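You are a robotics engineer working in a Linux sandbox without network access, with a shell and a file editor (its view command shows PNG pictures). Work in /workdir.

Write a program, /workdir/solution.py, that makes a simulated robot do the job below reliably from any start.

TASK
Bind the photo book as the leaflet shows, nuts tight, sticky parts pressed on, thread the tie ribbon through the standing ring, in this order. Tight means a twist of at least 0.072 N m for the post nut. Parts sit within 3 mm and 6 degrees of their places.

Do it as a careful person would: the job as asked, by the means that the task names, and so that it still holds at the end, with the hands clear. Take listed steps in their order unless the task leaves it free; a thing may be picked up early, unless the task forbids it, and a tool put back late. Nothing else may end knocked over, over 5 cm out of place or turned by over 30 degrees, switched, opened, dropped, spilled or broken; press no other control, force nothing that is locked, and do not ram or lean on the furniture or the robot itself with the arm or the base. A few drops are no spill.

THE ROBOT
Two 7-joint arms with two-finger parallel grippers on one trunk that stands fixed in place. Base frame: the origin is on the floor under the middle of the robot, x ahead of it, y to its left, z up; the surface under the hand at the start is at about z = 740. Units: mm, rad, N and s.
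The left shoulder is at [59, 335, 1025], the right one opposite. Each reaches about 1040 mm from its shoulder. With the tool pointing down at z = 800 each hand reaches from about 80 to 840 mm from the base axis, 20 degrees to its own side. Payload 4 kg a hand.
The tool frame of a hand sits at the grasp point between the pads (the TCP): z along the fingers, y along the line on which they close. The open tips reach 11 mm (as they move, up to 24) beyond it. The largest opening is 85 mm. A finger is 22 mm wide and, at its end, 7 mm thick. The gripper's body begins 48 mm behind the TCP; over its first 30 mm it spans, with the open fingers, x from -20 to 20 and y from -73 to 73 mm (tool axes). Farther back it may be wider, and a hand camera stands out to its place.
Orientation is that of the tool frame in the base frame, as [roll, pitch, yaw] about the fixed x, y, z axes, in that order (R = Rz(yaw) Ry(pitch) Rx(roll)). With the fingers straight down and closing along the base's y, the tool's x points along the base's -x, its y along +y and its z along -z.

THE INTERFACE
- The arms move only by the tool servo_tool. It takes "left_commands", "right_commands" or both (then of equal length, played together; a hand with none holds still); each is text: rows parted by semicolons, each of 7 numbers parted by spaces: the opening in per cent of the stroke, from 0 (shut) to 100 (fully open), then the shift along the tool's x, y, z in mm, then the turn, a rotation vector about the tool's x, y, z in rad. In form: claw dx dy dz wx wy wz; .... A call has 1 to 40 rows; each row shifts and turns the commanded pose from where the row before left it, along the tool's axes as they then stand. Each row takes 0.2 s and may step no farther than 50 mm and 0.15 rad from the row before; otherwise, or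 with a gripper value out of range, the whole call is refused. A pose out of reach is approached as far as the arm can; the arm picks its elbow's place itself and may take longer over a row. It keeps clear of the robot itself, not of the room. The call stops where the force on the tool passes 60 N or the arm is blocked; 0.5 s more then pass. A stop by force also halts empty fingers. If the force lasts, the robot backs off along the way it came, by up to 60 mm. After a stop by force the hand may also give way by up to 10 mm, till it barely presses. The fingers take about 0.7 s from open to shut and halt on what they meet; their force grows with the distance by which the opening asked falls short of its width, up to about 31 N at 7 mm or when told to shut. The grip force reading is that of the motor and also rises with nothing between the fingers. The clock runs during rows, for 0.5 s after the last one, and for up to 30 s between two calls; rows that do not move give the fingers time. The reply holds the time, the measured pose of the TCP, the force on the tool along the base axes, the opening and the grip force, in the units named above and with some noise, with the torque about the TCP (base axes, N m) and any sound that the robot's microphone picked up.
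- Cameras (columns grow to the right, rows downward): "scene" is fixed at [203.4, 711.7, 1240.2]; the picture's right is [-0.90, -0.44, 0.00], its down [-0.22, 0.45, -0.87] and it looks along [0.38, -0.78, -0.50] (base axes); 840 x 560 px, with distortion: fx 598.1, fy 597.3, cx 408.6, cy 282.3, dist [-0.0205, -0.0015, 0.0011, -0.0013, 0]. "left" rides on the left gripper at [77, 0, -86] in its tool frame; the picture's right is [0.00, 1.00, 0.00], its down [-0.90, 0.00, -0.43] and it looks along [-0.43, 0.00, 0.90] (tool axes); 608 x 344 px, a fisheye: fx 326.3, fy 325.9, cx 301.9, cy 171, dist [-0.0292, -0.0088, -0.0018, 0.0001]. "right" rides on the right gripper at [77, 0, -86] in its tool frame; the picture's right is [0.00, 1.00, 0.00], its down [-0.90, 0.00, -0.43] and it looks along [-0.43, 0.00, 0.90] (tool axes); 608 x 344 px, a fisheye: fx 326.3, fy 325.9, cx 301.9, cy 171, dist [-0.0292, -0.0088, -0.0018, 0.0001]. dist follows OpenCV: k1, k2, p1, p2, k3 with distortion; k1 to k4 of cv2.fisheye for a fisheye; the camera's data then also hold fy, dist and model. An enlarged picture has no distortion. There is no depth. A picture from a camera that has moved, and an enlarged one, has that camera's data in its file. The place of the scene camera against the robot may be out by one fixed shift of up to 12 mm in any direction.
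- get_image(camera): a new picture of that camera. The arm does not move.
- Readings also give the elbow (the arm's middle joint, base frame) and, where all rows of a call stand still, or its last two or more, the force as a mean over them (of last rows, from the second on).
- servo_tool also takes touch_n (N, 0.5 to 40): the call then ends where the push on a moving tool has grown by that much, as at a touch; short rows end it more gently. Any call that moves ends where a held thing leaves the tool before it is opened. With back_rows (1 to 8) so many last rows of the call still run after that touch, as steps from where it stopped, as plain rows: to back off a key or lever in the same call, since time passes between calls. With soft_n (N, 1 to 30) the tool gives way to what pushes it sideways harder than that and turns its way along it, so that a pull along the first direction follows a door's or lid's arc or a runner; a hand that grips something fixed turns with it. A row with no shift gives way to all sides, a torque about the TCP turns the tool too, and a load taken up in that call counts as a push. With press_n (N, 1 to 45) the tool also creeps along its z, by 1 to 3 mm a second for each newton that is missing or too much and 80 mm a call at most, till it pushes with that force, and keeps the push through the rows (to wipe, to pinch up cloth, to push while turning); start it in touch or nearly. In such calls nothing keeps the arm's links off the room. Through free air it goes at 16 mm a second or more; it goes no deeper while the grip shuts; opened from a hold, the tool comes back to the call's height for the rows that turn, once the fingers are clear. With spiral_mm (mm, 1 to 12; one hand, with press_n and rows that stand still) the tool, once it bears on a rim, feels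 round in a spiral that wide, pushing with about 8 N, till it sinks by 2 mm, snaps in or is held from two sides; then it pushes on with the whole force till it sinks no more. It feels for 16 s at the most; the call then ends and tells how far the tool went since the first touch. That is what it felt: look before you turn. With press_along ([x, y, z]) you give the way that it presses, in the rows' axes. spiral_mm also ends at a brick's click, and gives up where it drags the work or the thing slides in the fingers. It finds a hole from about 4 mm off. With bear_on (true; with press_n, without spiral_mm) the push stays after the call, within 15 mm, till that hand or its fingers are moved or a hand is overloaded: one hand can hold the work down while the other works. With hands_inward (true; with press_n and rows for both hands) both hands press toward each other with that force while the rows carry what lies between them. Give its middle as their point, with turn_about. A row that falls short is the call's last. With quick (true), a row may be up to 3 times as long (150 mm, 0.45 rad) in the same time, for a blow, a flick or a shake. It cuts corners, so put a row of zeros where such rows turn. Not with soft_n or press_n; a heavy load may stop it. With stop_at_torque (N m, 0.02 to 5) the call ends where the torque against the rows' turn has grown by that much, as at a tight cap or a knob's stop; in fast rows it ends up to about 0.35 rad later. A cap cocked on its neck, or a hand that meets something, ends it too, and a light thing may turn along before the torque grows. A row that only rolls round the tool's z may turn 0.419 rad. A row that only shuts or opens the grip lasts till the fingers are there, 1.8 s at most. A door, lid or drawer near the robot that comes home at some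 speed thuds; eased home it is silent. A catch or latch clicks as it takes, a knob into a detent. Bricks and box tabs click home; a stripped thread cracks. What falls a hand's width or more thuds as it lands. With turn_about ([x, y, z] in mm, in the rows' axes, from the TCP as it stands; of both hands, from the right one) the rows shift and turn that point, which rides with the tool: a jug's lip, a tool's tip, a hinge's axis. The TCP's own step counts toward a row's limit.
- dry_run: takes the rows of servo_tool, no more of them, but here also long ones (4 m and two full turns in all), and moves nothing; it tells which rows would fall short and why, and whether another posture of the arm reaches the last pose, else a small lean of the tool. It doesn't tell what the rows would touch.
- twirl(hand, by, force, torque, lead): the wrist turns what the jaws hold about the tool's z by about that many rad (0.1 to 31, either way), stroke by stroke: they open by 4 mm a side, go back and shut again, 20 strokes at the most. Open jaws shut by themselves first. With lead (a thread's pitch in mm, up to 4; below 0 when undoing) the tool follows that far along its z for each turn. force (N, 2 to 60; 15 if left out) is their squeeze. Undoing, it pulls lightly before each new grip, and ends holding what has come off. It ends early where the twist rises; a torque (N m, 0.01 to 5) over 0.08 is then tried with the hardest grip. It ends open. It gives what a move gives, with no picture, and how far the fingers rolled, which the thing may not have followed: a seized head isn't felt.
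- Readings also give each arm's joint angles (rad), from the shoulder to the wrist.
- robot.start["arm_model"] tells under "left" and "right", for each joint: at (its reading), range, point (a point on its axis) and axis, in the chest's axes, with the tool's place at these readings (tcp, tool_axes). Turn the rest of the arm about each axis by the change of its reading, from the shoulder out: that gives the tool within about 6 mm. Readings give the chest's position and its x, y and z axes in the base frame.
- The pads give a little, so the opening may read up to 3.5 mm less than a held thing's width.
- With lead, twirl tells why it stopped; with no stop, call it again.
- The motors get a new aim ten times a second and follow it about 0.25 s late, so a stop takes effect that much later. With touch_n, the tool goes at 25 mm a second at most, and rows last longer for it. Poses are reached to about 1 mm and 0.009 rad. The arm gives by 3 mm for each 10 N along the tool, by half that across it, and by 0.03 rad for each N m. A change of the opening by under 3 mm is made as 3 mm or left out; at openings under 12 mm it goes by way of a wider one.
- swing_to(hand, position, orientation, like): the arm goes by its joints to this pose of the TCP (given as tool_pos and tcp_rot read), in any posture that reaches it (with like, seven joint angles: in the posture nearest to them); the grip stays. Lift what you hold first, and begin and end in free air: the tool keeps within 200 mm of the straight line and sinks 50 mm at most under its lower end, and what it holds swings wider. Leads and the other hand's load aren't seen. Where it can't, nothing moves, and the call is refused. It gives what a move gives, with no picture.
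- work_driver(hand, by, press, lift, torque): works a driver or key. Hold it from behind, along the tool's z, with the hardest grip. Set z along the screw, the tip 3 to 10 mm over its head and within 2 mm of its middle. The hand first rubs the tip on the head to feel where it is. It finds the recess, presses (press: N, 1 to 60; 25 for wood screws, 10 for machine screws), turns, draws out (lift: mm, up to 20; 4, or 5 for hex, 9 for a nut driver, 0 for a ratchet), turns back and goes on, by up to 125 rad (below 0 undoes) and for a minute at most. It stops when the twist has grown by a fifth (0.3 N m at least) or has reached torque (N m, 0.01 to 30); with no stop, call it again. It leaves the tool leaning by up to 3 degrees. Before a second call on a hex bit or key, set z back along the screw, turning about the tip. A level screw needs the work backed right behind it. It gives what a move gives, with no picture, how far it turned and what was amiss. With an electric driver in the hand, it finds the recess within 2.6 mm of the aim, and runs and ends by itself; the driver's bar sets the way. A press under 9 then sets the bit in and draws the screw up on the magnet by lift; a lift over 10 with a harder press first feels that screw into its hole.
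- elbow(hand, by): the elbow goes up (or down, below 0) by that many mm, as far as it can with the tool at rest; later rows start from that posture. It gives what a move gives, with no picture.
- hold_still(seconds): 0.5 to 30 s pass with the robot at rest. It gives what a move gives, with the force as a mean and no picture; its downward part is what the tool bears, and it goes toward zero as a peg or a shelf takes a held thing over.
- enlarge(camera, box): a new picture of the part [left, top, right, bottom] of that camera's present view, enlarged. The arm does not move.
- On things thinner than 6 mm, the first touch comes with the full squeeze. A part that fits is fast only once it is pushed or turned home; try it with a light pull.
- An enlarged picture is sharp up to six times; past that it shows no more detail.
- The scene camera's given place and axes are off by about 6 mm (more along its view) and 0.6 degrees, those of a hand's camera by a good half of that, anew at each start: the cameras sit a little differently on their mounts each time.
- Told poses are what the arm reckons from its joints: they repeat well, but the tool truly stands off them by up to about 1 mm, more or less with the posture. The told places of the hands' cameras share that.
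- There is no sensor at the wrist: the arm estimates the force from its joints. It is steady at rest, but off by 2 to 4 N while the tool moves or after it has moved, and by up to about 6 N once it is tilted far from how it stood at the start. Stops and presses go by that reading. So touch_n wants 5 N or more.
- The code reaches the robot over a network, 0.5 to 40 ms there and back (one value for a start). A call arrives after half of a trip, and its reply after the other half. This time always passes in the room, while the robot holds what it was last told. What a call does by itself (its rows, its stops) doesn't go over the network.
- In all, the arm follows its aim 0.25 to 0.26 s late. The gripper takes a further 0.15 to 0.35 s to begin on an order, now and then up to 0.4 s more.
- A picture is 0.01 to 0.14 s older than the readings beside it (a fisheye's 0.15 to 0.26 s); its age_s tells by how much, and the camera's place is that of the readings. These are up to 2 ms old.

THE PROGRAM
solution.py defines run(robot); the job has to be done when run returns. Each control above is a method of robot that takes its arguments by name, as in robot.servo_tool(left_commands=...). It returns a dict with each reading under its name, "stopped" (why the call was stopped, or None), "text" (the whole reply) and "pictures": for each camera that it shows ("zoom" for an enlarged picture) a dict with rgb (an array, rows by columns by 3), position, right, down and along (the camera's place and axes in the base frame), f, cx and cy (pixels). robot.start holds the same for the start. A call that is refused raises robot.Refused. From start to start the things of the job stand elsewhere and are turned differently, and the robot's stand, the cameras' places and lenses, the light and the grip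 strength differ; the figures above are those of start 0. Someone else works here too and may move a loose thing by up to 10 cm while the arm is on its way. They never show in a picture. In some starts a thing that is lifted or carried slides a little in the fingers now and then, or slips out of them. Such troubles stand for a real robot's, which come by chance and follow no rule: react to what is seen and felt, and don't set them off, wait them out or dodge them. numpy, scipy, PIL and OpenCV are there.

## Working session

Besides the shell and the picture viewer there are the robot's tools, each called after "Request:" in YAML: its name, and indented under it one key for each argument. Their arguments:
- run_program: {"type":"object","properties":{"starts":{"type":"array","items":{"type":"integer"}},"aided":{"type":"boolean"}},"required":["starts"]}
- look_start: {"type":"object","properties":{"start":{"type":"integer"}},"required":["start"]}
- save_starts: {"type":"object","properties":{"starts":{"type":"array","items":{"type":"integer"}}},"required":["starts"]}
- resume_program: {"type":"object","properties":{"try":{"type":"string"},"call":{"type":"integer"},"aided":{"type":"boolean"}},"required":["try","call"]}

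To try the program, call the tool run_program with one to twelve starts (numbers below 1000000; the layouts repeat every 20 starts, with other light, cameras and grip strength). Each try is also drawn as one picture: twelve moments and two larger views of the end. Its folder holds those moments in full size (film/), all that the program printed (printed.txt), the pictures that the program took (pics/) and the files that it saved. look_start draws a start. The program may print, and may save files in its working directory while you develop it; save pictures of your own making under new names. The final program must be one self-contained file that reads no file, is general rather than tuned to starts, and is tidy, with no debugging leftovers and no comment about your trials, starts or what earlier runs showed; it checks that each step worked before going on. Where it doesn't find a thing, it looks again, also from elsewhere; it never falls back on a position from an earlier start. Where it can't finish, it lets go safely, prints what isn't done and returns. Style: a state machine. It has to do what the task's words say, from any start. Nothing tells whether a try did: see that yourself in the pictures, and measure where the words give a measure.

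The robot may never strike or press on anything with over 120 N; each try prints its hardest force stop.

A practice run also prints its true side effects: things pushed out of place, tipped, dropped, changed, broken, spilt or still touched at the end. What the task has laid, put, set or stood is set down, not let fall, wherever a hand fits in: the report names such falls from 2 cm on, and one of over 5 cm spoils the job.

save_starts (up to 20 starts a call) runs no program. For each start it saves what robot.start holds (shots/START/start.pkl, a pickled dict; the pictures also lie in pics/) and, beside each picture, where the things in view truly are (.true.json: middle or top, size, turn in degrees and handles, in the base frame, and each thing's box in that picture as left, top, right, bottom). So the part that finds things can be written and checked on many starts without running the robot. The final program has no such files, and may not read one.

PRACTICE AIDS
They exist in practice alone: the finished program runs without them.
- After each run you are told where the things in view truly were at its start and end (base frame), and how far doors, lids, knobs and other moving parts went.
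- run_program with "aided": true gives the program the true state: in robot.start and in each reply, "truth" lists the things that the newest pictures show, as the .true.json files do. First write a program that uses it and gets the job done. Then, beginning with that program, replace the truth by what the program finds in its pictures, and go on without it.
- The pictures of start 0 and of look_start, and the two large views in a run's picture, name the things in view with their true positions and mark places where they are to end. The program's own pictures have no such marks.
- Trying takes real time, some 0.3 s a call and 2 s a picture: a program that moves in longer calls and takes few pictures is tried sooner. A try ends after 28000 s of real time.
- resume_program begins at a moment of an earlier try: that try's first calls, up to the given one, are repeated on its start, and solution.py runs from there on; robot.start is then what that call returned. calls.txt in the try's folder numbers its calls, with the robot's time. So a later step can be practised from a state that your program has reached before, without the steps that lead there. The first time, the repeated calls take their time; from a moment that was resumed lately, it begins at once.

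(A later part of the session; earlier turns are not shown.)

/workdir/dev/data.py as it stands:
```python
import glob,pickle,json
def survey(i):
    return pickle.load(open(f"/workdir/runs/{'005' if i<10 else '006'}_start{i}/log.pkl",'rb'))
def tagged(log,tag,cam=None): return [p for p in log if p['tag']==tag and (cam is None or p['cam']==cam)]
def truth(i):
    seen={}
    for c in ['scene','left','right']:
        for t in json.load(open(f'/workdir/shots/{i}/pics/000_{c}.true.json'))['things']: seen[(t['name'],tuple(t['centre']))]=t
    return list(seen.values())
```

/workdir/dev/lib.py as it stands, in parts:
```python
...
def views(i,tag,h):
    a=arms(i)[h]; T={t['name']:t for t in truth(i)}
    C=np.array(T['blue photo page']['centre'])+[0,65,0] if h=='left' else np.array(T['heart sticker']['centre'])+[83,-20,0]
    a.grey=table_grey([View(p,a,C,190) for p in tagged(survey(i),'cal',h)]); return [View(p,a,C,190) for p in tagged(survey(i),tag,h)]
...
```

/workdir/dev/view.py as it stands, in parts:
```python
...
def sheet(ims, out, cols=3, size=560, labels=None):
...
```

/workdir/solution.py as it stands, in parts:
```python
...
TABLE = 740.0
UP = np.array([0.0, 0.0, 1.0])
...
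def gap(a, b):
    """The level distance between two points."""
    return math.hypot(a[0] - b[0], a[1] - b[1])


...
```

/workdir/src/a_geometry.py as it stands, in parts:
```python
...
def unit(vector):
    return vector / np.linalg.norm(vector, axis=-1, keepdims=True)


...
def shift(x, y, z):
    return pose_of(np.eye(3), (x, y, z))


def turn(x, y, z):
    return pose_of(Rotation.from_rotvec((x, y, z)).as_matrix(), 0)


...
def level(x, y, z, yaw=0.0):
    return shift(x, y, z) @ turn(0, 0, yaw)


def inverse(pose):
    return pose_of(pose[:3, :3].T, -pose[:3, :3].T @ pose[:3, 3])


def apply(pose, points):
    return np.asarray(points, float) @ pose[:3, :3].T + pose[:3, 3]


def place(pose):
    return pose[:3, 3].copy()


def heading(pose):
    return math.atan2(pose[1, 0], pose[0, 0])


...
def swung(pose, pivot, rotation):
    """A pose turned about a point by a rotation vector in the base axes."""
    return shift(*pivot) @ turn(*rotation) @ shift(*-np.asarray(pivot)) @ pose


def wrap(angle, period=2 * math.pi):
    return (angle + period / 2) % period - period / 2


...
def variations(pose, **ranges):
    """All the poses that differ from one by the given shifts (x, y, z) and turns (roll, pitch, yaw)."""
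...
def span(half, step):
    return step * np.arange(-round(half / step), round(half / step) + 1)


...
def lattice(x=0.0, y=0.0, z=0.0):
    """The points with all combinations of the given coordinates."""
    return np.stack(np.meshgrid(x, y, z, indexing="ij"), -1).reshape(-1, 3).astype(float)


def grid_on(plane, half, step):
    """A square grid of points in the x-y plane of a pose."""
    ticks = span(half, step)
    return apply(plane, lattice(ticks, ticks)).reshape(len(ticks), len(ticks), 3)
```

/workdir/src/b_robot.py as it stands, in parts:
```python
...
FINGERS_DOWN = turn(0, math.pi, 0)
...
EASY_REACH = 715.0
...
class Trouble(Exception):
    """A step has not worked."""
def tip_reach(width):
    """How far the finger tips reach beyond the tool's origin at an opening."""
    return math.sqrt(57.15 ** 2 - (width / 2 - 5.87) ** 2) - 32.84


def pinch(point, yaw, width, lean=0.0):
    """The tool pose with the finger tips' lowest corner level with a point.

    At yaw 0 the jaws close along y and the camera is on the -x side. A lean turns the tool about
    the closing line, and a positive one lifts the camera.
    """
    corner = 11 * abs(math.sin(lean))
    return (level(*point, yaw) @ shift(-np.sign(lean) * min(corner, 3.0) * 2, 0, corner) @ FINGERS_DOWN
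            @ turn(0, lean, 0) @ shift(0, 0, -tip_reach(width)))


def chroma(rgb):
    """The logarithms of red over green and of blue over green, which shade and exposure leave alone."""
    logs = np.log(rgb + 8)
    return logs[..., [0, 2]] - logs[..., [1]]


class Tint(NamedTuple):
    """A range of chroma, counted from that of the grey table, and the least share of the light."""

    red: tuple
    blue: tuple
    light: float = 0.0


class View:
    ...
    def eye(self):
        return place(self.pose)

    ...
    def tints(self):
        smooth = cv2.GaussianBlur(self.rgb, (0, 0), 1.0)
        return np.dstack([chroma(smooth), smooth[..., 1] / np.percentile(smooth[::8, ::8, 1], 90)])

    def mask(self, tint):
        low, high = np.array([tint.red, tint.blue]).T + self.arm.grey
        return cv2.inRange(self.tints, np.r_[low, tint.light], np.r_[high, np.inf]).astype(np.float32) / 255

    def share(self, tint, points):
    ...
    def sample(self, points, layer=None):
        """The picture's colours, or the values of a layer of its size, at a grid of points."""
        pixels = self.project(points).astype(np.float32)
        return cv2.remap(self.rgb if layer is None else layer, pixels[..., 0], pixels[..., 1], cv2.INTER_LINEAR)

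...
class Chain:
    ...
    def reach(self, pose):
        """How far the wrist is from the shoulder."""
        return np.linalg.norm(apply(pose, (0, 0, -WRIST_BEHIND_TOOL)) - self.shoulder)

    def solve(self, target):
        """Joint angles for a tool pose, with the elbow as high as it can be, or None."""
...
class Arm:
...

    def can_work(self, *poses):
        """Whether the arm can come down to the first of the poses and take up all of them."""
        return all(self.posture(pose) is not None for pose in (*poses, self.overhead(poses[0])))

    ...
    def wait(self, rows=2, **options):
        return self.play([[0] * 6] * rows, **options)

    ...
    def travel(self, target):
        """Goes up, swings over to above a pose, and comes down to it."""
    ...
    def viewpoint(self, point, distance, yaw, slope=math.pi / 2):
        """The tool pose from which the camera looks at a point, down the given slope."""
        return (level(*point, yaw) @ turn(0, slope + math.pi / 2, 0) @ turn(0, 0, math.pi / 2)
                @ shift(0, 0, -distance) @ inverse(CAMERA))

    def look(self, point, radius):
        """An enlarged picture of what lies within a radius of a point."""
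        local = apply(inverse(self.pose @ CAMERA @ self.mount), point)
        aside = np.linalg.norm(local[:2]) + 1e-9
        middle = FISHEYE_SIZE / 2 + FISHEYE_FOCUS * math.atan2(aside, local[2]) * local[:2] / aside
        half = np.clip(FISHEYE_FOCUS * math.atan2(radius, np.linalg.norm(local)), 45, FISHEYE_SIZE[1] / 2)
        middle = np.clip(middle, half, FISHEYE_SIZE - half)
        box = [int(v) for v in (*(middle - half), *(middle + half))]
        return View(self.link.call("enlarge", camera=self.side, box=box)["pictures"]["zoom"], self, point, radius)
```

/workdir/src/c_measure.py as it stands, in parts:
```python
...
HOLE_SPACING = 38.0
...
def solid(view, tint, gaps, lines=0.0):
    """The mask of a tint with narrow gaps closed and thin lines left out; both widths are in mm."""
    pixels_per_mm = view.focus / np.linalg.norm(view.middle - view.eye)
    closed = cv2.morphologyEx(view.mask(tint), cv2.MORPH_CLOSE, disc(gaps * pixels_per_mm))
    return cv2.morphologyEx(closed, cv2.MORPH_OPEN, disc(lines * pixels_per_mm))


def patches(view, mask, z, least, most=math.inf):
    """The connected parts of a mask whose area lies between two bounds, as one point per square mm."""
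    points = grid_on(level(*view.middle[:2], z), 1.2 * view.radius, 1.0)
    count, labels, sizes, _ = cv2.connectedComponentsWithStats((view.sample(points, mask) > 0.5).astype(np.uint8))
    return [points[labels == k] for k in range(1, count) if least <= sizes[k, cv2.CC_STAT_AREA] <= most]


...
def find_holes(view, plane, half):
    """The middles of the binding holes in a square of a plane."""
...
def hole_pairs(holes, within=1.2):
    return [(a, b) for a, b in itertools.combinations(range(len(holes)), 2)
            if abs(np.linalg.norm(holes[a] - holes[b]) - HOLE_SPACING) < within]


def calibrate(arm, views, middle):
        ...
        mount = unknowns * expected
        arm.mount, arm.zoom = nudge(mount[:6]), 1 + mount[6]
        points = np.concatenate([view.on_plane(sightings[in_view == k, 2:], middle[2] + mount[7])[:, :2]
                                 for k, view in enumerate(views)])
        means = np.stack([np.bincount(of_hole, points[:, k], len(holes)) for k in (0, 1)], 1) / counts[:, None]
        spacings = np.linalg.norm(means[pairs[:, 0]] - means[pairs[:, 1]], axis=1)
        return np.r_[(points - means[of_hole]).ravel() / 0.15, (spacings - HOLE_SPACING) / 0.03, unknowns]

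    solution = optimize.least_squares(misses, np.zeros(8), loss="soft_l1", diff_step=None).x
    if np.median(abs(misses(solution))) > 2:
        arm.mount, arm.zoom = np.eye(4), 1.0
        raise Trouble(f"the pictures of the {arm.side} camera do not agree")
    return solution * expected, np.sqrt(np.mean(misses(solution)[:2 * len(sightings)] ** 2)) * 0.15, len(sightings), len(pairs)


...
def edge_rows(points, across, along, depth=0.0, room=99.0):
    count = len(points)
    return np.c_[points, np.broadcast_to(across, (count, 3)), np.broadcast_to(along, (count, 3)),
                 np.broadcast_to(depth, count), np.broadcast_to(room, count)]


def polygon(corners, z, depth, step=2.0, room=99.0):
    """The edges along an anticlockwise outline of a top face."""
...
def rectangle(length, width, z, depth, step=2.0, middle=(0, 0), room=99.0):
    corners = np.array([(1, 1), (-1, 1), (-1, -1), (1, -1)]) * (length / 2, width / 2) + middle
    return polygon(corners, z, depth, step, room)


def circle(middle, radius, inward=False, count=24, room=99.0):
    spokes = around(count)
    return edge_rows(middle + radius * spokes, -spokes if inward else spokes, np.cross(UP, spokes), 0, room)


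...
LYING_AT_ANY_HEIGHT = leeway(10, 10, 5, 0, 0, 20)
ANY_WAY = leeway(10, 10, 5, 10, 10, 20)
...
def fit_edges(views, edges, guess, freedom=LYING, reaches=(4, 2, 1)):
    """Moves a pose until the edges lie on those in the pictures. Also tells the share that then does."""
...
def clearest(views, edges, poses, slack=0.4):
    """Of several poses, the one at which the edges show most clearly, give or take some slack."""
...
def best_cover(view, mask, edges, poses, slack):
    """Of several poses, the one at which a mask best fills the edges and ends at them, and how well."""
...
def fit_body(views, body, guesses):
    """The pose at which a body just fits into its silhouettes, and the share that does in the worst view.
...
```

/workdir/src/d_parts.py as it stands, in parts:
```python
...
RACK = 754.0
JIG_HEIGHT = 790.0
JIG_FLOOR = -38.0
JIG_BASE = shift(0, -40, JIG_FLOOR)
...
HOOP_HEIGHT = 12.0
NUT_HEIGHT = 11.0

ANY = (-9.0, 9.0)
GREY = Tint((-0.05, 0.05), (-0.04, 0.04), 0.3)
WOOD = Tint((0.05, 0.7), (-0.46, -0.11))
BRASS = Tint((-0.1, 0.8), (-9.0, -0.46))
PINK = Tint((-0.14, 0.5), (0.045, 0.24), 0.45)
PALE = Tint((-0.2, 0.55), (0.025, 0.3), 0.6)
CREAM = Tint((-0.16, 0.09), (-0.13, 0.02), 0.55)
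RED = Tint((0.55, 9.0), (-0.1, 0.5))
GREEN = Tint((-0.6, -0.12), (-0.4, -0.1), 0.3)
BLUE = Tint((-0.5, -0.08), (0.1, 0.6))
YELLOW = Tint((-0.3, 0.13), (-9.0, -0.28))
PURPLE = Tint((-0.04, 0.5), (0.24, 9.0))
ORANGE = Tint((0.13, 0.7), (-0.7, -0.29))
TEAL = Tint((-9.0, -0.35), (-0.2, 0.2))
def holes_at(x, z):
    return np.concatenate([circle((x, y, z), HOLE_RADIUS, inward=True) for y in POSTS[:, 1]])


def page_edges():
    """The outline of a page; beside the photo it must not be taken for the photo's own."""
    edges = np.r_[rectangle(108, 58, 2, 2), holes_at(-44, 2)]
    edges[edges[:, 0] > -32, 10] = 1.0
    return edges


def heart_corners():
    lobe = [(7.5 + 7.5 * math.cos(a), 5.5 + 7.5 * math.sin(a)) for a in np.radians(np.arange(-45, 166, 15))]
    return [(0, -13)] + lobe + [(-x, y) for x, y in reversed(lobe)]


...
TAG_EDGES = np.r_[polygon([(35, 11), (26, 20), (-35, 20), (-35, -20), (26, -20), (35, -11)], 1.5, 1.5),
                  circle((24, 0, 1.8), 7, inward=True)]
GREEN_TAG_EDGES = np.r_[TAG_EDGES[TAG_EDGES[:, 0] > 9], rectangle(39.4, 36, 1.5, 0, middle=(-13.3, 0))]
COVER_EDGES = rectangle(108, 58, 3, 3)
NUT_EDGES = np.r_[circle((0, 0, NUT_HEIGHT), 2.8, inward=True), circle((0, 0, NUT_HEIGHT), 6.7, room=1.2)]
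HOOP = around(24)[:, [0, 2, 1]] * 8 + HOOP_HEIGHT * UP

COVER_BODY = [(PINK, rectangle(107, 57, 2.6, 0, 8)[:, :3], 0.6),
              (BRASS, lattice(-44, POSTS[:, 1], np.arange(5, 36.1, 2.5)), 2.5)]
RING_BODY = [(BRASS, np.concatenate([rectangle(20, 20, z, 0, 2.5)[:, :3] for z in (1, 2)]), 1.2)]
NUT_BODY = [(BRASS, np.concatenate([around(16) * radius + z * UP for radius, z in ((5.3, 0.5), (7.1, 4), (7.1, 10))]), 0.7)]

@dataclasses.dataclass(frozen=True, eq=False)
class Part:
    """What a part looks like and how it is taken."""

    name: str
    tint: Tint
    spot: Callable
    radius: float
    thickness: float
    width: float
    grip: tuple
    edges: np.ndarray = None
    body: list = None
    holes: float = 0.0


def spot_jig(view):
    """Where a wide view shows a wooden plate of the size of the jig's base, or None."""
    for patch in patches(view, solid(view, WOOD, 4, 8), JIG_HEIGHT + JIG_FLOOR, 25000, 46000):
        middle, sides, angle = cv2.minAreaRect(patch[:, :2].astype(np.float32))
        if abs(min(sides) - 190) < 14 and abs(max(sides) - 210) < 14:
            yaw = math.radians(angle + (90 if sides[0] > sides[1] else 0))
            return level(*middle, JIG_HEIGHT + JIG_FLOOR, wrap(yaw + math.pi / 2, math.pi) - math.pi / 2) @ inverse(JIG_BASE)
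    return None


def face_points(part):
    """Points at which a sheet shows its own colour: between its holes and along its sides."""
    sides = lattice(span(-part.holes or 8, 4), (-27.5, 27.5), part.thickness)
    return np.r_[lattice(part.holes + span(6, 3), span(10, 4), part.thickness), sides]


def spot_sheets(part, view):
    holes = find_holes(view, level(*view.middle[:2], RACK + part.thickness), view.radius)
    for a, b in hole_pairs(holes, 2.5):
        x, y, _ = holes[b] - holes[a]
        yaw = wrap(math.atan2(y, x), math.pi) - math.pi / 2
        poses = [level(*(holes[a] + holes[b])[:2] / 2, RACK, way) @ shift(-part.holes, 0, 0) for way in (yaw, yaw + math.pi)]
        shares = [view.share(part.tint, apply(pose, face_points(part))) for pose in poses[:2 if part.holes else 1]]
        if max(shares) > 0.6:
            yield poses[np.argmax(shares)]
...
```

View /workdir/tmp/a.png

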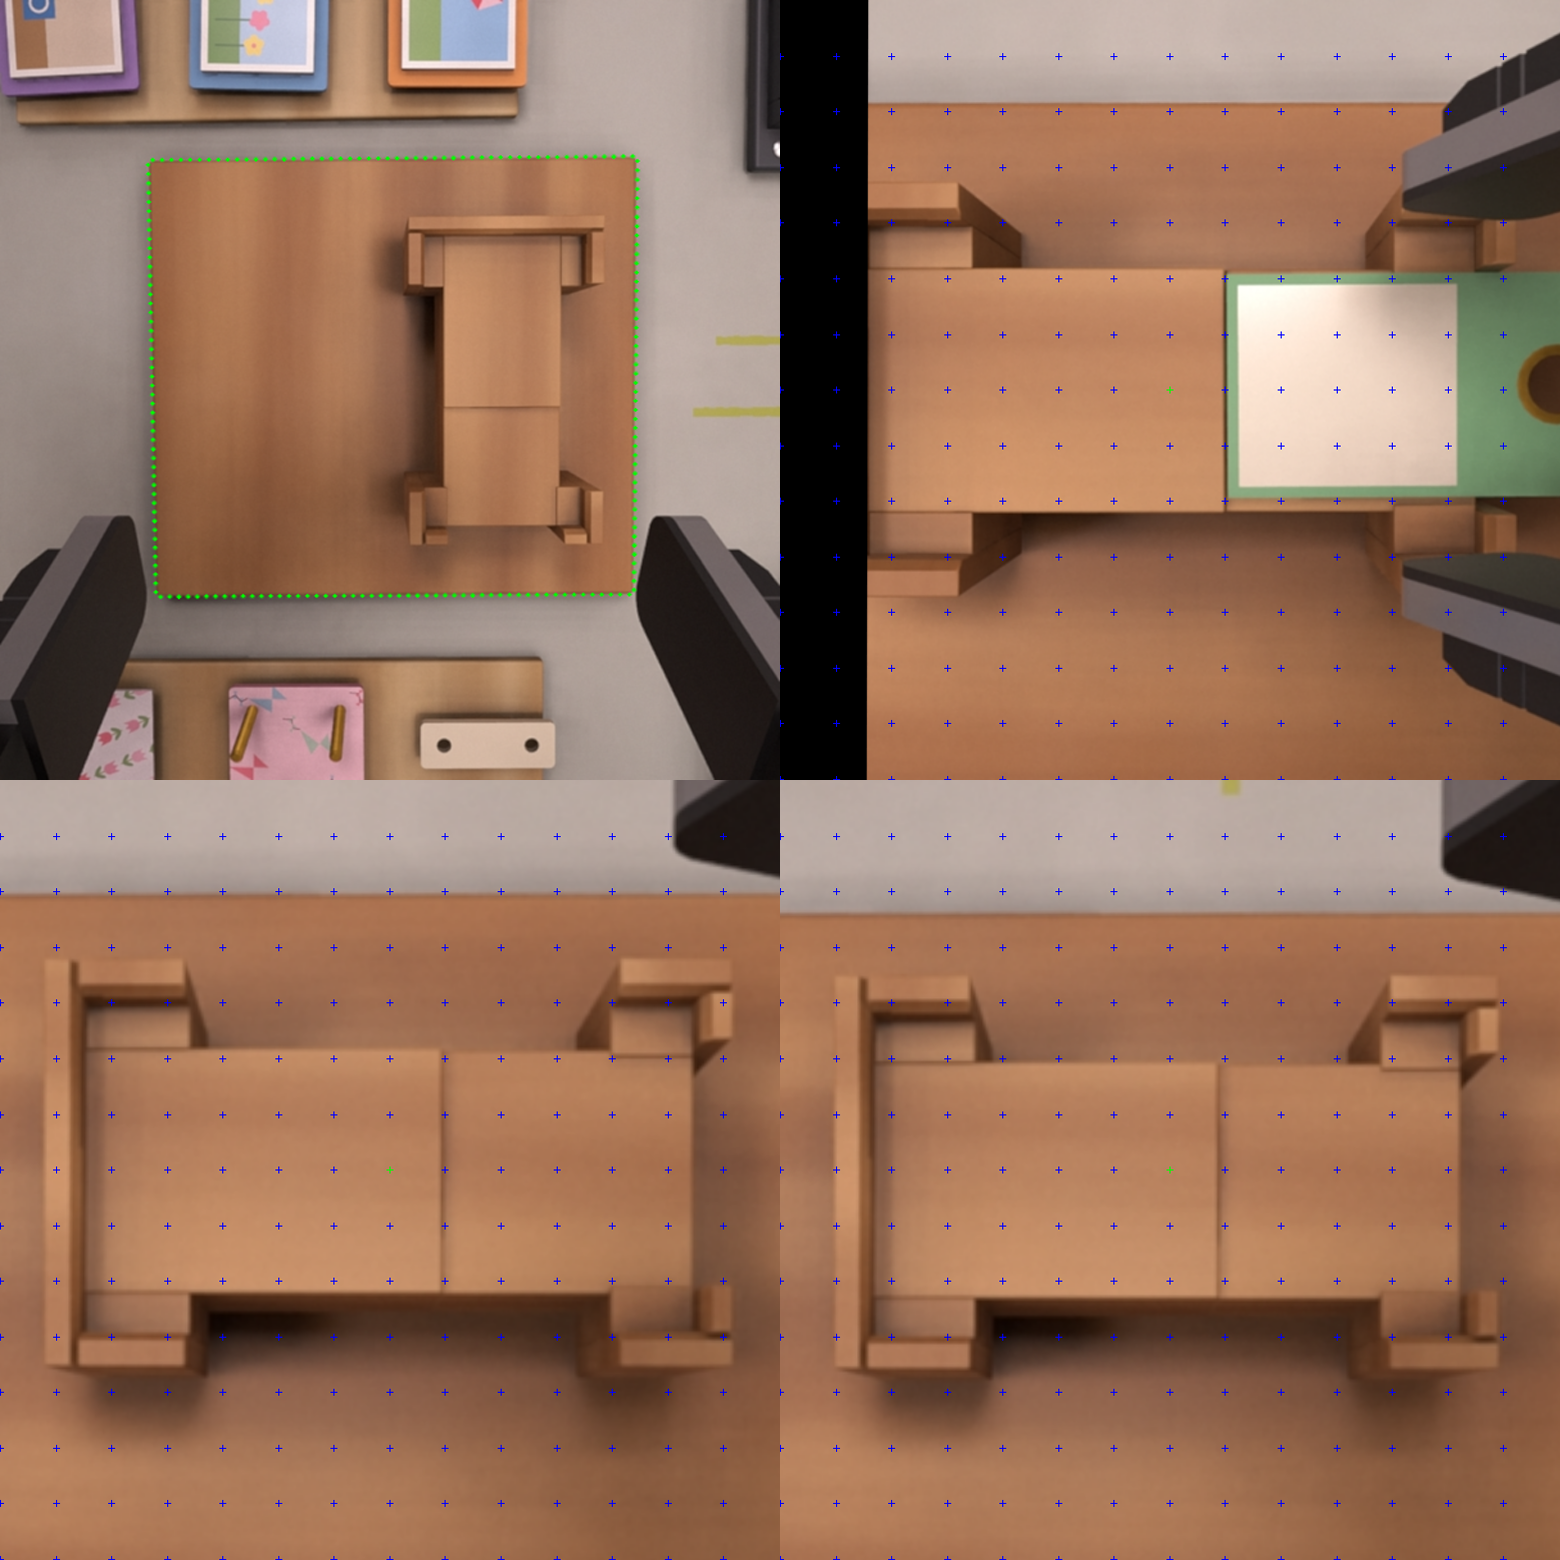

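```bash
cd /workdir
python - <<'E'
import re
p='src/b_robot.py'; s=open(p).read()
s=s.replace('''    """The tool pose with the finger tips' lowest corner level with a point.

    At yaw 0 the jaws close along y and the camera is on the -x side. A lean turns the tool about
    the closing line, and a positive one lifts the camera.
    """
    corner = 11 * abs(math.sin(lean))
    return (level(*point, yaw) @ shift(-np.sign(lean) * min(corner, 3.0) * 2, 0, corner) @ FINGERS_DOWN
            @ turn(0, lean, 0) @ shift(0, 0, -tip_reach(width)))
''','''    """The tool pose with a point midway between the finger tips.

    At yaw 0 the jaws close along y and the camera is on the -x side. A lean turns the tool about
    the closing line, and a positive one lifts the camera.
    """
    return level(*point, yaw) @ FINGERS_DOWN @ turn(0, lean, 0) @ shift(0, 0, -tip_reach(width))
''')
s=s.replace('''    def can_work(self, *poses):''','''    def eased(self, pose, pivot, most=0.11):
        """A pose tilted about a point toward the shoulder, if it is hard to reach as it is."""
        axis = unit(np.cross(UP, self.chain.shoulder - pivot))
        choices = [swung(pose, pivot, angle * axis) for angle in np.linspace(0, most, 12)]
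        return next((choice for choice in choices if self.chain.reach(choice) <= EASY_REACH), choices[-1])

    def can_work(self, *poses):''')
s=s.replace('''    def look(self, point, radius):''','''    def watch(self, point, radius, distance, yaw, slope=math.pi / 2):
        """Goes to look at a point, from the nearest yaw that the arm can take up."""
        for swerve in np.radians([0, 20, -20, 45, -45, 70, -70, 100, -100, 140, -140, 180]):
            pose = self.viewpoint(point, distance, yaw + swerve, slope)
            if self.chain.reach(pose) <= EASY_REACH + 10 and self.can_work(pose):
                self.travel(pose)
                self.wait()
                return self.look(point, radius)
        raise Trouble(f"the {self.side} arm finds no place to look from")

    def look(self, point, radius):''')
open(p,'w').write(s)
p='src/c_measure.py'; s=open(p).read()
s=s.replace('''    return solution * expected, np.sqrt(np.mean(misses(solution)[:2 * len(sightings)] ** 2)) * 0.15, len(sightings), len(pairs)
''','')
s=s.replace(', loss="soft_l1", diff_step=None).x',', loss="soft_l1").x')
open(p,'w').write(s)

p='src/d_parts.py'; s=open(p).read()
s=s[:s.index('@dataclasses.dataclass')]
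s=s.replace("YELLOW = Tint((-0.3, 0.13), (-9.0, -0.28))","YELLOW = Tint((-0.3, 0.16), (-9.0, -0.33))").replace("ORANGE = Tint((0.13, 0.7), (-0.7, -0.29))","ORANGE = Tint((0.12, 0.7), (-0.5, -0.2))")
s=s.replace("ANY = (-9.0, 9.0)\n","")
s=s.replace('''COVER_EDGES = rectangle''','''GREEN_TAG_HEAD = np.r_[polygon([(35, 11), (26, 20), (7, 20), (7, -20), (26, -20), (35, -11)], 1.5, 1.5),
                       circle((24, 0, 1.8), 7, inward=True)]
COVER_EDGES = rectangle''')
s+='''@dataclasses.dataclass(frozen=True, eq=False)
class Part:
    """What a part looks like and how it is taken.

    spot yields rough poses from any view, and measure gives an exact one from close views, or None.
    A part with a body has been tipped out, and may lie any way up.
    """

    name: str
    tint: Tint
    spot: Callable
    measure: Callable
    radius: float
    thickness: float
    width: float
    grip: tuple
    squeeze: float = 5.0
    edges: np.ndarray = None
    outline: np.ndarray = None
    body: list = None
    holes: float = 0.0


def spot_jig(view):
    """Where a wide view shows a wooden plate of the size of the jig's base, or None."""
    for patch in patches(view, solid(view, WOOD, 4, 8), JIG_HEIGHT + JIG_FLOOR, 25000, 46000):
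        middle, sides, angle = cv2.minAreaRect(patch[:, :2].astype(np.float32))
        if abs(min(sides) - 190) < 14 and abs(max(sides) - 210) < 14:
            yaw = math.radians(angle + (90 if sides[0] > sides[1] else 0))
            return level(*middle, JIG_HEIGHT + JIG_FLOOR, wrap(yaw + math.pi / 2, math.pi) - math.pi / 2) @ inverse(JIG_BASE)
    return None


def shows_sheet(part, view, pose):
    """Whether a sheet's own colour shows between its holes."""
    return view.share(part.tint, apply(pose, lattice(part.holes + span(6, 2), span(10, 2), part.thickness))) > 0.55


def spot_sheets(part, view):
    holes = find_holes(view, level(*view.middle[:2], RACK + part.thickness), view.radius)
    for a, b in hole_pairs(holes, 3.5):
        across = holes[b] - holes[a]
        middle = view.eye + ((holes[a] + holes[b]) / 2 - view.eye) * HOLE_SPACING / np.linalg.norm(across)
        yaw = wrap(math.atan2(across[1], across[0]), math.pi) - math.pi / 2
        poses = np.array([level(*middle, way) @ shift(-part.holes, 0, -part.thickness) for way in (yaw, yaw + math.pi)])
        pose = clearest([view], part.edges, poses, 1.5) if part.holes else poses[0]
        if shows_sheet(part, view, pose):
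            yield pose


def spot_shapes(part, view):
    mask, outline = solid(view, part.tint, 4, 4), (part.edges if part.outline is None else part.outline)[::2]
    size, middle = np.ptp(outline[:, :2], axis=0), shift(*outline[:, :2].mean(0), 0)
    outline, slack = np.c_[apply(inverse(middle), outline[:, :3]), outline[:, 3:]], size.max() / 3
    for patch in patches(view, mask, RACK + part.thickness, 0.22 * size.prod(), 1.8 * size.prod()):
        poses = variations(level(*patch.mean(0)[:2], RACK), x=span(slack, slack / 9), y=span(slack, slack / 9),
                           yaw=span(math.pi, 0.12))
        pose, _ = best_cover(view, mask, outline, poses, 2.5)
        pose, score = best_cover(view, mask, outline, variations(pose, x=span(4, 1), y=span(4, 1), yaw=span(0.14, 0.02)), 1.5)
        if score > 0.3:
            yield pose @ inverse(middle)


def spot_brass(part, view):
    for patch in patches(view, solid(view, BRASS, 4, 4.5), RACK - 3, 90, 900):
        extent = 2 * cv2.minEnclosingCircle(patch[:, :2].astype(np.float32))[1]
        if part is NUT or extent > 20:
            yield level(*patch.mean(0) - part.thickness / 2 * UP)


def nearest_spot(part, view, guess):
    return min(part.spot(part, view), key=lambda pose: gap(place(pose), place(guess)), default=None)


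def measure_flat(part, views, guess):
    guess = nearest_spot(part, views[0], guess)
    if guess is None:
        return None
    pose, share = fit_edges(views, part.edges, guess, LYING_AT_ANY_HEIGHT, (4, 2, 1, 1))
    if share < 0.7:
        pose, share = fit_edges(views, part.edges, pose, ANY_WAY, (4, 3, 2, 1, 1))
    return pose if share > 0.5 else None


def blob_middle(views, tint, near, within):
    """The point at which the views' rays through the nearest blob of a tint meet."""
    matrix, wanted = np.zeros((3, 3)), np.zeros(3)
    for view in views:
        blobs = [patch.mean(0) for patch in patches(view, solid(view, tint, 4, 4.5), near[2], 70)]
        blob = min(blobs, key=lambda middle: gap(middle, near), default=None)
        if blob is None or gap(blob, near) > within:
            return None
        ray = unit(blob - view.eye)
        across = np.eye(3) - np.outer(ray, ray)
        matrix, wanted = matrix + across, wanted + across @ blob
    return np.linalg.solve(matrix + 1e-3 * np.eye(3), wanted + 1e-3 * near)


def measure_cover(part, views, guess):
    guess = nearest_spot(part, views[0], guess)
    if guess is None:
        return None
    pose, share = fit_body(views, part.body, [guess, guess @ turn(0, 0, math.pi)])
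    pose, edge_share = fit_edges(views, part.edges, pose, ANY_WAY, (3, 2, 1, 1))
    return pose if share > 0.7 and edge_share > 0.5 else None


def measure_nut(part, views, guess):
    middle = blob_middle(views, BRASS, apply(guess, (0, 0, NUT_HEIGHT / 2)), 20)
    if middle is None:
        return None
    slants = [(0, 0), (0, math.pi)] + [(yaw, slant) for yaw in np.radians(range(0, 360, 60)) for slant in (0.7, 1.57)]
    guesses = [level(*middle, yaw) @ turn(slant, 0, 0) @ shift(0, 0, -NUT_HEIGHT / 2) for yaw, slant in slants]
    pose, share = fit_body(views, part.body, guesses)
    return pose if share > 0.8 else None


def measure_ring(part, views, guess):
    middle = blob_middle(views, BRASS, place(guess), 20)
    if middle is None:
        return None
    slants = [(0, 0)] + [(yaw, slant) for yaw in np.radians(range(0, 360, 45)) for slant in (0.5, 1.1)]
    guesses = [level(*middle, yaw) @ turn(slant, 0, 0) @ level(0, 0, -1.5, spin) for yaw, slant in slants for spin in (0, 0.8)]
    pose, share = fit_body(views, part.body, guesses)
    ways = [pose @ shift(0, 0, 1.5) @ turn(flip, 0, 0) @ level(0, 0, -1.5, spin)
            for flip in (0, math.pi) for spin in (0, math.pi / 2)]
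    ways = np.array([way for way in ways if apply(way, HOOP)[:, 2].min() > TABLE - 2] or ways)
    return clearest(views, HOOP_EDGES, ways, 1.0) if share > 0.75 else None


def page(name, tint):
    return Part(f"{name} page", tint, spot_sheets, measure_flat, 70, 2, 58, (-40, 0, -2.5), edges=page_edges(), holes=-44)


PAGES = [page("blue", BLUE), page("yellow", YELLOW), page("purple", PURPLE), page("orange", ORANGE), page("teal", TEAL)]
SPACER = Part("spacer", CREAM, spot_sheets, measure_flat, 45, 3, 58, (0, 0, -2),
              edges=np.r_[rectangle(20, 58, 3, 3), holes_at(0, 3)])
FRONT_COVER = Part("front cover", PINK, spot_sheets, measure_flat, 70, 3, 58, (-40, 0, -2),
                   edges=np.r_[COVER_EDGES, holes_at(-44, 3)], holes=-44)
BACK_COVER = Part("back cover", PINK, spot_shapes, measure_cover, 85, 3, 42.5, (-44, 0, 16), 8, COVER_EDGES, body=COVER_BODY)
GREEN_TAG = Part("green tag", GREEN, spot_shapes, measure_flat, 55, 1.5, 40, (28, 0, -2.5), 4, GREEN_TAG_EDGES, GREEN_TAG_HEAD)
WHITE_TAG = Part("white tag", PALE, spot_shapes, measure_flat, 55, 1.5, 40, (23, 0, -2.5), 4, TAG_EDGES)
HEART = Part("heart", RED, spot_shapes, measure_flat, 30, 4, 26, (0, 0, 0.8), 4, polygon(heart_corners(), 4, 4, 1))
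RING = Part("standing ring", BRASS, spot_brass, measure_ring, 34, 3, 2.1, (0, 0, 4), 8, body=RING_BODY)
NUT = Part("nut", BRASS, spot_brass, measure_nut, 28, NUT_HEIGHT, 15, (0, 0, 2), 8, NUT_EDGES, body=NUT_BODY)


'''
s=s.replace('''COVER_BODY = [''','''HOOP_EDGES = edge_rows(HOOP + 1.25 * np.array([0, 1, 0]), (0, 1, 0), np.cross((0, 1, 0), unit(HOOP - HOOP_HEIGHT * UP)))

COVER_BODY = [''').replace("* UP\n\nHOOP_EDGES","* UP\nHOOP_EDGES")
open(p,'w').write(s)
E
cat > tmp/s1.py <<'E'
exec(open('/workdir/dev/lib.py').read())
N={'blue page':'blue photo page','yellow page':'yellow photo page','purple page':'purple photo page','orange page':'orange photo page','teal page':'teal photo page','spacer':'spacer strip','green tag':'green cover tag','white tag':'white cover tag','heart':'heart sticker'}
for i in range(20):
    T=truth(i); out=[]
    for h,parts in (('left',PAGES+[FRONT_COVER]),('right',[SPACER,BACK_COVER,GREEN_TAG,WHITE_TAG,HEART,RING,NUT])):
        v=views(i,'cal',h)[3]
        for p in parts:
            t0=time.time(); c=list(p.spot(p,v)); ts=[t for t in T if t['name']==N.get(p.name,p.name)]; e=[]
            for q in c:
                if not ts: e.append('?'); continue
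                t=min(ts,key=lambda t:gap(t['centre'],place(q))); d=gap(t['centre'],place(q)); a=np.degrees(wrap(heading(q)-np.radians(t['yaw'])))
                if p is RING: a=0; d=max(0,d-5)
                e.append('.' if d<3 and abs(a)<4 else '(%d,%d)'%(d,a))
            out.append(p.name[:3]+':'+''.join(e))
    print(i,' '.join(out))
E
python tmp/s1.py
```

```text
0 blu:. yel:. pur:. ora:. tea:. fro:. spa:..... bac:(4,-178) gre: whi:. hea:. sta:. nut:???
1 blu:. yel:. pur:. ora:. tea:. fro:. spa:..... bac:(0,178) gre:. whi: hea:. sta:. nut:???
2 blu:. yel:. pur:. ora:. tea:. fro:. spa:..... bac:(1,179) gre:. whi:. hea:. sta:. nut:???
3 blu:. yel:. pur:. ora:. tea:. fro:. spa:..... bac:. gre:. whi: hea:. sta:. nut:??
4 blu:. yel:. pur:. ora:. tea:. fro:. spa:..... bac:(2,179) gre:. whi: hea:. sta:. nut:???
5 blu:. yel:. pur:. ora:. tea:. fro:. spa:..... bac:. gre:. whi:. hea:. sta:. nut:???
6 blu:. yel:. pur:. ora:. tea: fro:. spa:..... bac:. gre: whi:. hea:. sta:.. nut:????
7 blu:. yel: pur:. ora:. tea:. fro:. spa:..... bac:. gre:. whi:(299,-178) hea:. sta: nut:??
8 blu:. yel:. pur:. ora:. tea:. fro:. spa:.... bac:. gre:. whi:? hea:. sta:.. nut:????
9 blu:. yel:. pur:. ora:. tea:. fro:. spa:..... bac:. gre: whi:. hea:. sta:. nut:???
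10 blu:. yel:. pur:. ora:. tea:. fro:. spa:..... bac:(4,-179) gre:. whi:.(305,176) hea:. sta:. nut:???
11 blu:. yel:. pur:. ora:. tea:. fro:. spa:.... bac:. gre:. whi:(311,-147) hea:. sta:. nut:???
12 blu:. yel:. pur:. ora:. tea:. fro:. spa:..... bac:. gre:. whi: hea:. sta:. nut:???
13 blu:. yel: pur:. ora:. tea:. fro:. spa:..... bac:. gre:. whi: hea:. sta:. nut:???
14 blu:. yel: pur:. ora:. tea:. fro:. spa:..... bac:. gre:. whi:(299,-147)(299,-147) hea:.(297,139) sta:. nut:???
15 blu:. yel: pur:. ora:. tea:. fro:. spa:.... bac:(3,179) gre: whi:. hea:. sta: nut:??
16 blu:. yel: pur:. ora:. tea:. fro:. spa:... bac:. gre:. whi:. hea:. sta:. nut:???
17 blu:. yel: pur:. ora:. tea:. fro:. spa:..... bac:(2,-179) gre:. whi:. hea:. sta:. nut:???
18 blu:. yel:. pur:. ora:. tea: fro:. spa:..... bac:. gre:. whi: hea:. sta: nut:???
19 blu:. yel:. pur:. ora:. tea: fro:. spa:..... bac:(1,-179) gre:. whi: hea:. sta:. nut:???
```

```bash
cd /workdir; cat > tmp/t5.py <<'E'
exec(open('/workdir/dev/lib.py').read())
ims=[];lab=[]
for i,n,t in ((7,'standing ring',BRASS),(15,'standing ring',BRASS),(18,'standing ring',BRASS),(8,'standing ring',BRASS),(6,'standing ring',BRASS),(12,'white cover tag',PALE),(16,'white cover tag',PALE),(16,'spacer strip',CREAM)):
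    v=views(i,'cal','right')[3]
    for q in [q for q in truth(i) if q['name']==n][:1]:
        pl=level(*q['centre'][:2],q['centre'][2]-(8 if t is BRASS else 0),-math.pi/2); h=25 if t is BRASS else 60; g=grid_on(pl,h,h/150)
        T=lambda a:np.ascontiguousarray(a.swapaxes(0,1)[::-1].clip(0,255).astype(np.uint8))
        c=v.sample(g,v.tints)-(*v.arm.grey,0)
        ims+= [T(v.sample(g)),T(np.dstack([v.sample(g,v.mask(t))*255]*3)),T(cv2.applyColorMap((c[...,1]*200+180).clip(0,255).astype(np.uint8),cv2.COLORMAP_JET)[...,::-1])]; lab+=[str(i)]*3
        print(i,n,v.arm.grey,np.percentile(c[110:190,110:190].reshape(-1,3),[10,30,50,70,90],axis=0).T.round(2).tolist())
sheet(ims,'/workdir/tmp/a.png',6,280,lab)
E
python tmp/t5.py
```

```text
7 standing ring [ 0.08 -0.06] [[-0.0, 0.07, 0.07, 0.08, 0.11], [-0.36, -0.34, -0.25, -0.21, -0.03], [0.57, 0.74, 0.88, 0.94, 1.06]]
15 standing ring [ 0.08 -0.07] [[-0.04, -0.01, 0.0, 0.02, 0.07], [-0.29, -0.28, -0.25, -0.23, -0.08], [0.75, 0.99, 1.09, 1.12, 1.16]]
18 standing ring [ 0.06 -0.03] [[-0.01, 0.01, 0.06, 0.1, 0.11], [-0.58, -0.52, -0.21, -0.01, 0.0], [0.57, 0.67, 0.78, 0.84, 0.88]]
8 standing ring [ 0.07 -0.1 ] [[0.0, 0.04, 0.07, 0.09, 0.11], [-0.63, -0.56, -0.49, -0.25, -0.03], [0.62, 0.75, 0.82, 0.89, 0.97]]
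6 standing ring [ 0.06 -0.04] [[0.05, 0.09, 0.1, 0.1, 0.11], [-0.58, -0.56, -0.51, -0.28, -0.08], [0.67, 0.79, 0.9, 0.95, 1.02]]
12 white cover tag [-0.02  0.05] [[-0.02, -0.0, 0.01, 0.02, 0.17], [-0.04, 0.01, 0.02, 0.03, 0.09], [0.9, 1.04, 1.11, 1.12, 1.13]]
16 white cover tag [ 0.1  -0.09] [[-0.1, -0.1, -0.07, 0.02, 0.1], [-0.59, -0.04, 0.07, 0.09, 0.09], [0.78, 0.89, 0.96, 1.04, 1.04]]
16 spacer strip [ 0.1  -0.09] [[-0.1, -0.1, -0.1, 0.07, 0.18], [-0.23, -0.15, 0.02, 0.03, 0.04], [0.44, 0.83, 1.04, 1.04, 1.04]]
```

View /workdir/tmp/a.png

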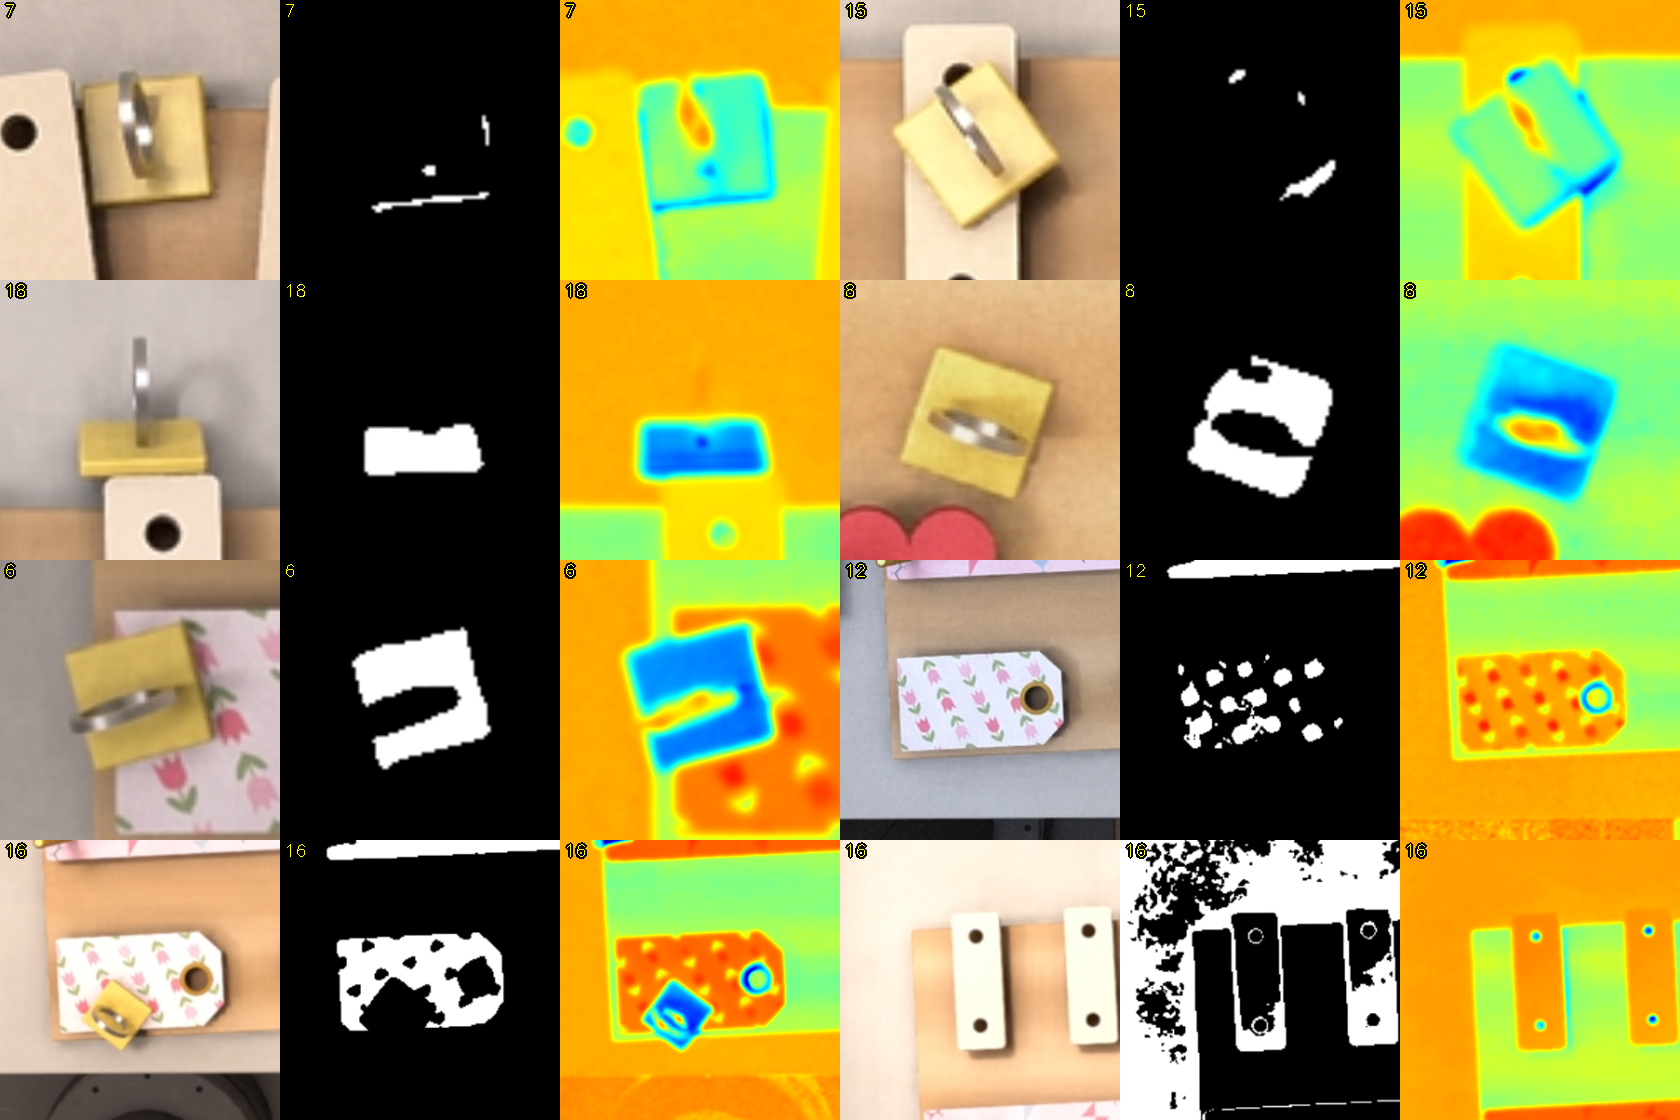

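```bash
cd /workdir; python - <<'E'
p='src/b_robot.py'; s=open(p).read()
s=s.replace('''    """A range of chroma, counted from that of the grey table, and the least share of the light."""

    red: tuple
    blue: tuple
    light: float = 0.0
''','''    """A range of chroma, counted from that of the grey table, with the least light and yellowness."""

    red: tuple
    blue: tuple
    light: float = 0.0
    yellow: float = -9.0
''')
s=s.replace('''        return np.dstack([chroma(smooth), smooth[..., 1] / np.percentile(smooth[::8, ::8, 1], 90)])
''','''        shades, light = chroma(smooth), smooth[..., 1] / np.percentile(smooth[::8, ::8, 1], 90)
        return np.dstack([shades, light, -shades.sum(2)]).astype(np.float32)
''')
s=s.replace('''        return cv2.inRange(self.tints, np.r_[low, tint.light], np.r_[high, np.inf]).astype(np.float32) / 255
''','''        least = np.r_[low, tint.light, tint.yellow - self.arm.grey.sum()]
        return cv2.inRange(self.tints, least, np.r_[high, 99, 99]).astype(np.float32) / 255
''')
open(p,'w').write(s)
p='src/d_parts.py'; s=open(p).read()
s=s.replace("BRASS = Tint((-0.1, 0.8), (-9.0, -0.46))","BRASS = Tint((-0.1, 0.8), (-9.0, -0.21), yellow=0.19)").replace("CREAM = Tint((-0.16, 0.09), (-0.13, 0.02), 0.55)","CREAM = Tint((-0.18, 0.09), (-0.13, 0.12), 0.55)")
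a=s.index('def spot_shapes'); b=s.index('def spot_brass')
s=s[:a]+'''def spot_shapes(part, view):
    mask = solid(view, part.tint, part.pattern, 4)
    outline = (part.edges if part.outline is None else part.outline)[::2]
    size, middle = np.ptp(outline[:, :2], axis=0), shift(*outline[:, :2].mean(0), 0)
    outline, slack = np.c_[apply(inverse(middle), outline[:, :3]), outline[:, 3:]], span(size.max() / 4, size.max() / 32)
    for patch in patches(view, mask, RACK + part.thickness, 0.3 * size.prod(), 1.6 * size.prod()):
        poses = variations(level(*patch.mean(0)[:2], RACK), x=slack, y=slack, yaw=span(math.pi, 0.12))
        pose, score = best_cover(view, mask, outline, poses, 2.5)
        if score > 0.3:
            poses = variations(pose, x=span(6, 1), y=span(5, 1), yaw=np.r_[span(0.12, 0.03), math.pi + span(0.12, 0.03)])
            yield clearest([view], part.edges[::2], poses @ inverse(middle), 1.0)


'''+s[b:]
s=s.replace("    holes: float = 0.0\n","    holes: float = 0.0\n    pattern: float = 4.0\n").replace("(23, 0, -2.5), 4, TAG_EDGES)","(23, 0, -2.5), 4, TAG_EDGES, pattern=14)")
open(p,'w').write(s)
E
python tmp/s1.py; cat > tmp/t6.py <<'E'
exec(open('/workdir/dev/lib.py').read())
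ims=[];lab=[]
for i in (0,7,8,15,16,17,13,12):
    v=views(i,'cal','right')[3]; ims.append(np.dstack([v.mask(BRASS)*255]*3).astype(np.uint8)); lab.append(str(i))
sheet(ims,'/workdir/tmp/a.png',4,400,lab)
E
python tmp/t6.py
```

```text
0 blu:. yel:. pur:. ora:. tea:. fro:. spa:..... bac:(6,-1) gre:. whi:(182,-34).(297,-145) hea:. sta:. nut:???
1 blu:. yel:. pur:. ora:. tea:. fro:. spa:..... bac:(0,179) gre:. whi:(289,-1) hea:. sta:. nut:???
2 blu:. yel:. pur:. ora:. tea:. fro:. spa:..... bac:(1,-179) gre:. whi:.(308,-147) hea:. sta:. nut:???
3 blu:. yel:. pur:. ora:. tea:. fro:. spa:..... bac:(1,178) gre:. whi: hea:. sta:. nut:??
4 blu:. yel:. pur:. ora:. tea:. fro:. spa:..... bac:. gre:. whi:(320,-152) hea:. sta:. nut:???
5 blu:. yel:. pur:. ora:. tea:. fro:. spa:..... bac:. gre:. whi:. hea:. sta:. nut:???
6 blu:. yel:. pur:. ora:. tea: fro:. spa:..... bac:(0,-179) gre: whi:.(304,0) hea:. sta:. nut:???
7 blu:. yel: pur:. ora:. tea:. fro:. spa:..... bac:(1,179) gre:. whi:(301,-178) hea:. sta:. nut:???
8 blu:. yel:. pur:. ora:. tea:. fro:. spa:..... bac:(1,178) gre:. whi:? hea:. sta:. nut:???
9 blu:. yel:. pur:. ora:. tea:. fro:. spa:..... bac:. gre: whi:.(309,-148) hea:. sta:. nut:???
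10 blu:. yel:. pur:. ora:. tea:. fro:. spa:..... bac:(4,179) gre:. whi:.(302,169) hea:. sta:. nut:???
11 blu:. yel:. pur:. ora:. tea:. fro:. spa:.... bac:(1,179) gre:. whi:(308,178) hea:. sta:. nut:???
12 blu:. yel:. pur:. ora:. tea:. fro:. spa:..... bac:. gre:. whi:.(308,-4) hea:. sta:. nut:???
13 blu:. yel: pur:. ora:. tea:. fro:. spa:..... bac:. gre:. whi:(200,151)(304,178) hea:. sta:. nut:???
14 blu:. yel: pur:. ora:. tea:. fro:. spa:..... bac:(1,-179) gre:. whi:(299,-147) hea:. sta:. nut:???
15 blu:. yel: pur:. ora:. tea:. fro:. spa:.... bac:(5,-1) gre: whi:.(301,0) hea:. sta:. nut:???
16 blu:. yel: pur:. ora:. tea:. fro:. spa:..... bac:. gre:. whi:.(300,31) hea:. sta:. nut:???
17 blu:. yel: pur:. ora:. tea:. fro:. spa:..... bac:. gre:. whi:.(303,-143) hea:. sta:. nut:???
18 blu:. yel:. pur:. ora:. tea: fro:. spa:..... bac:. gre:. whi:(311,-150) hea:. sta:. nut:???
19 blu:. yel:. pur:. ora:. tea: fro:. spa:..... bac:(1,-179) gre:. whi:(298,0) hea:. sta:. nut:???
```

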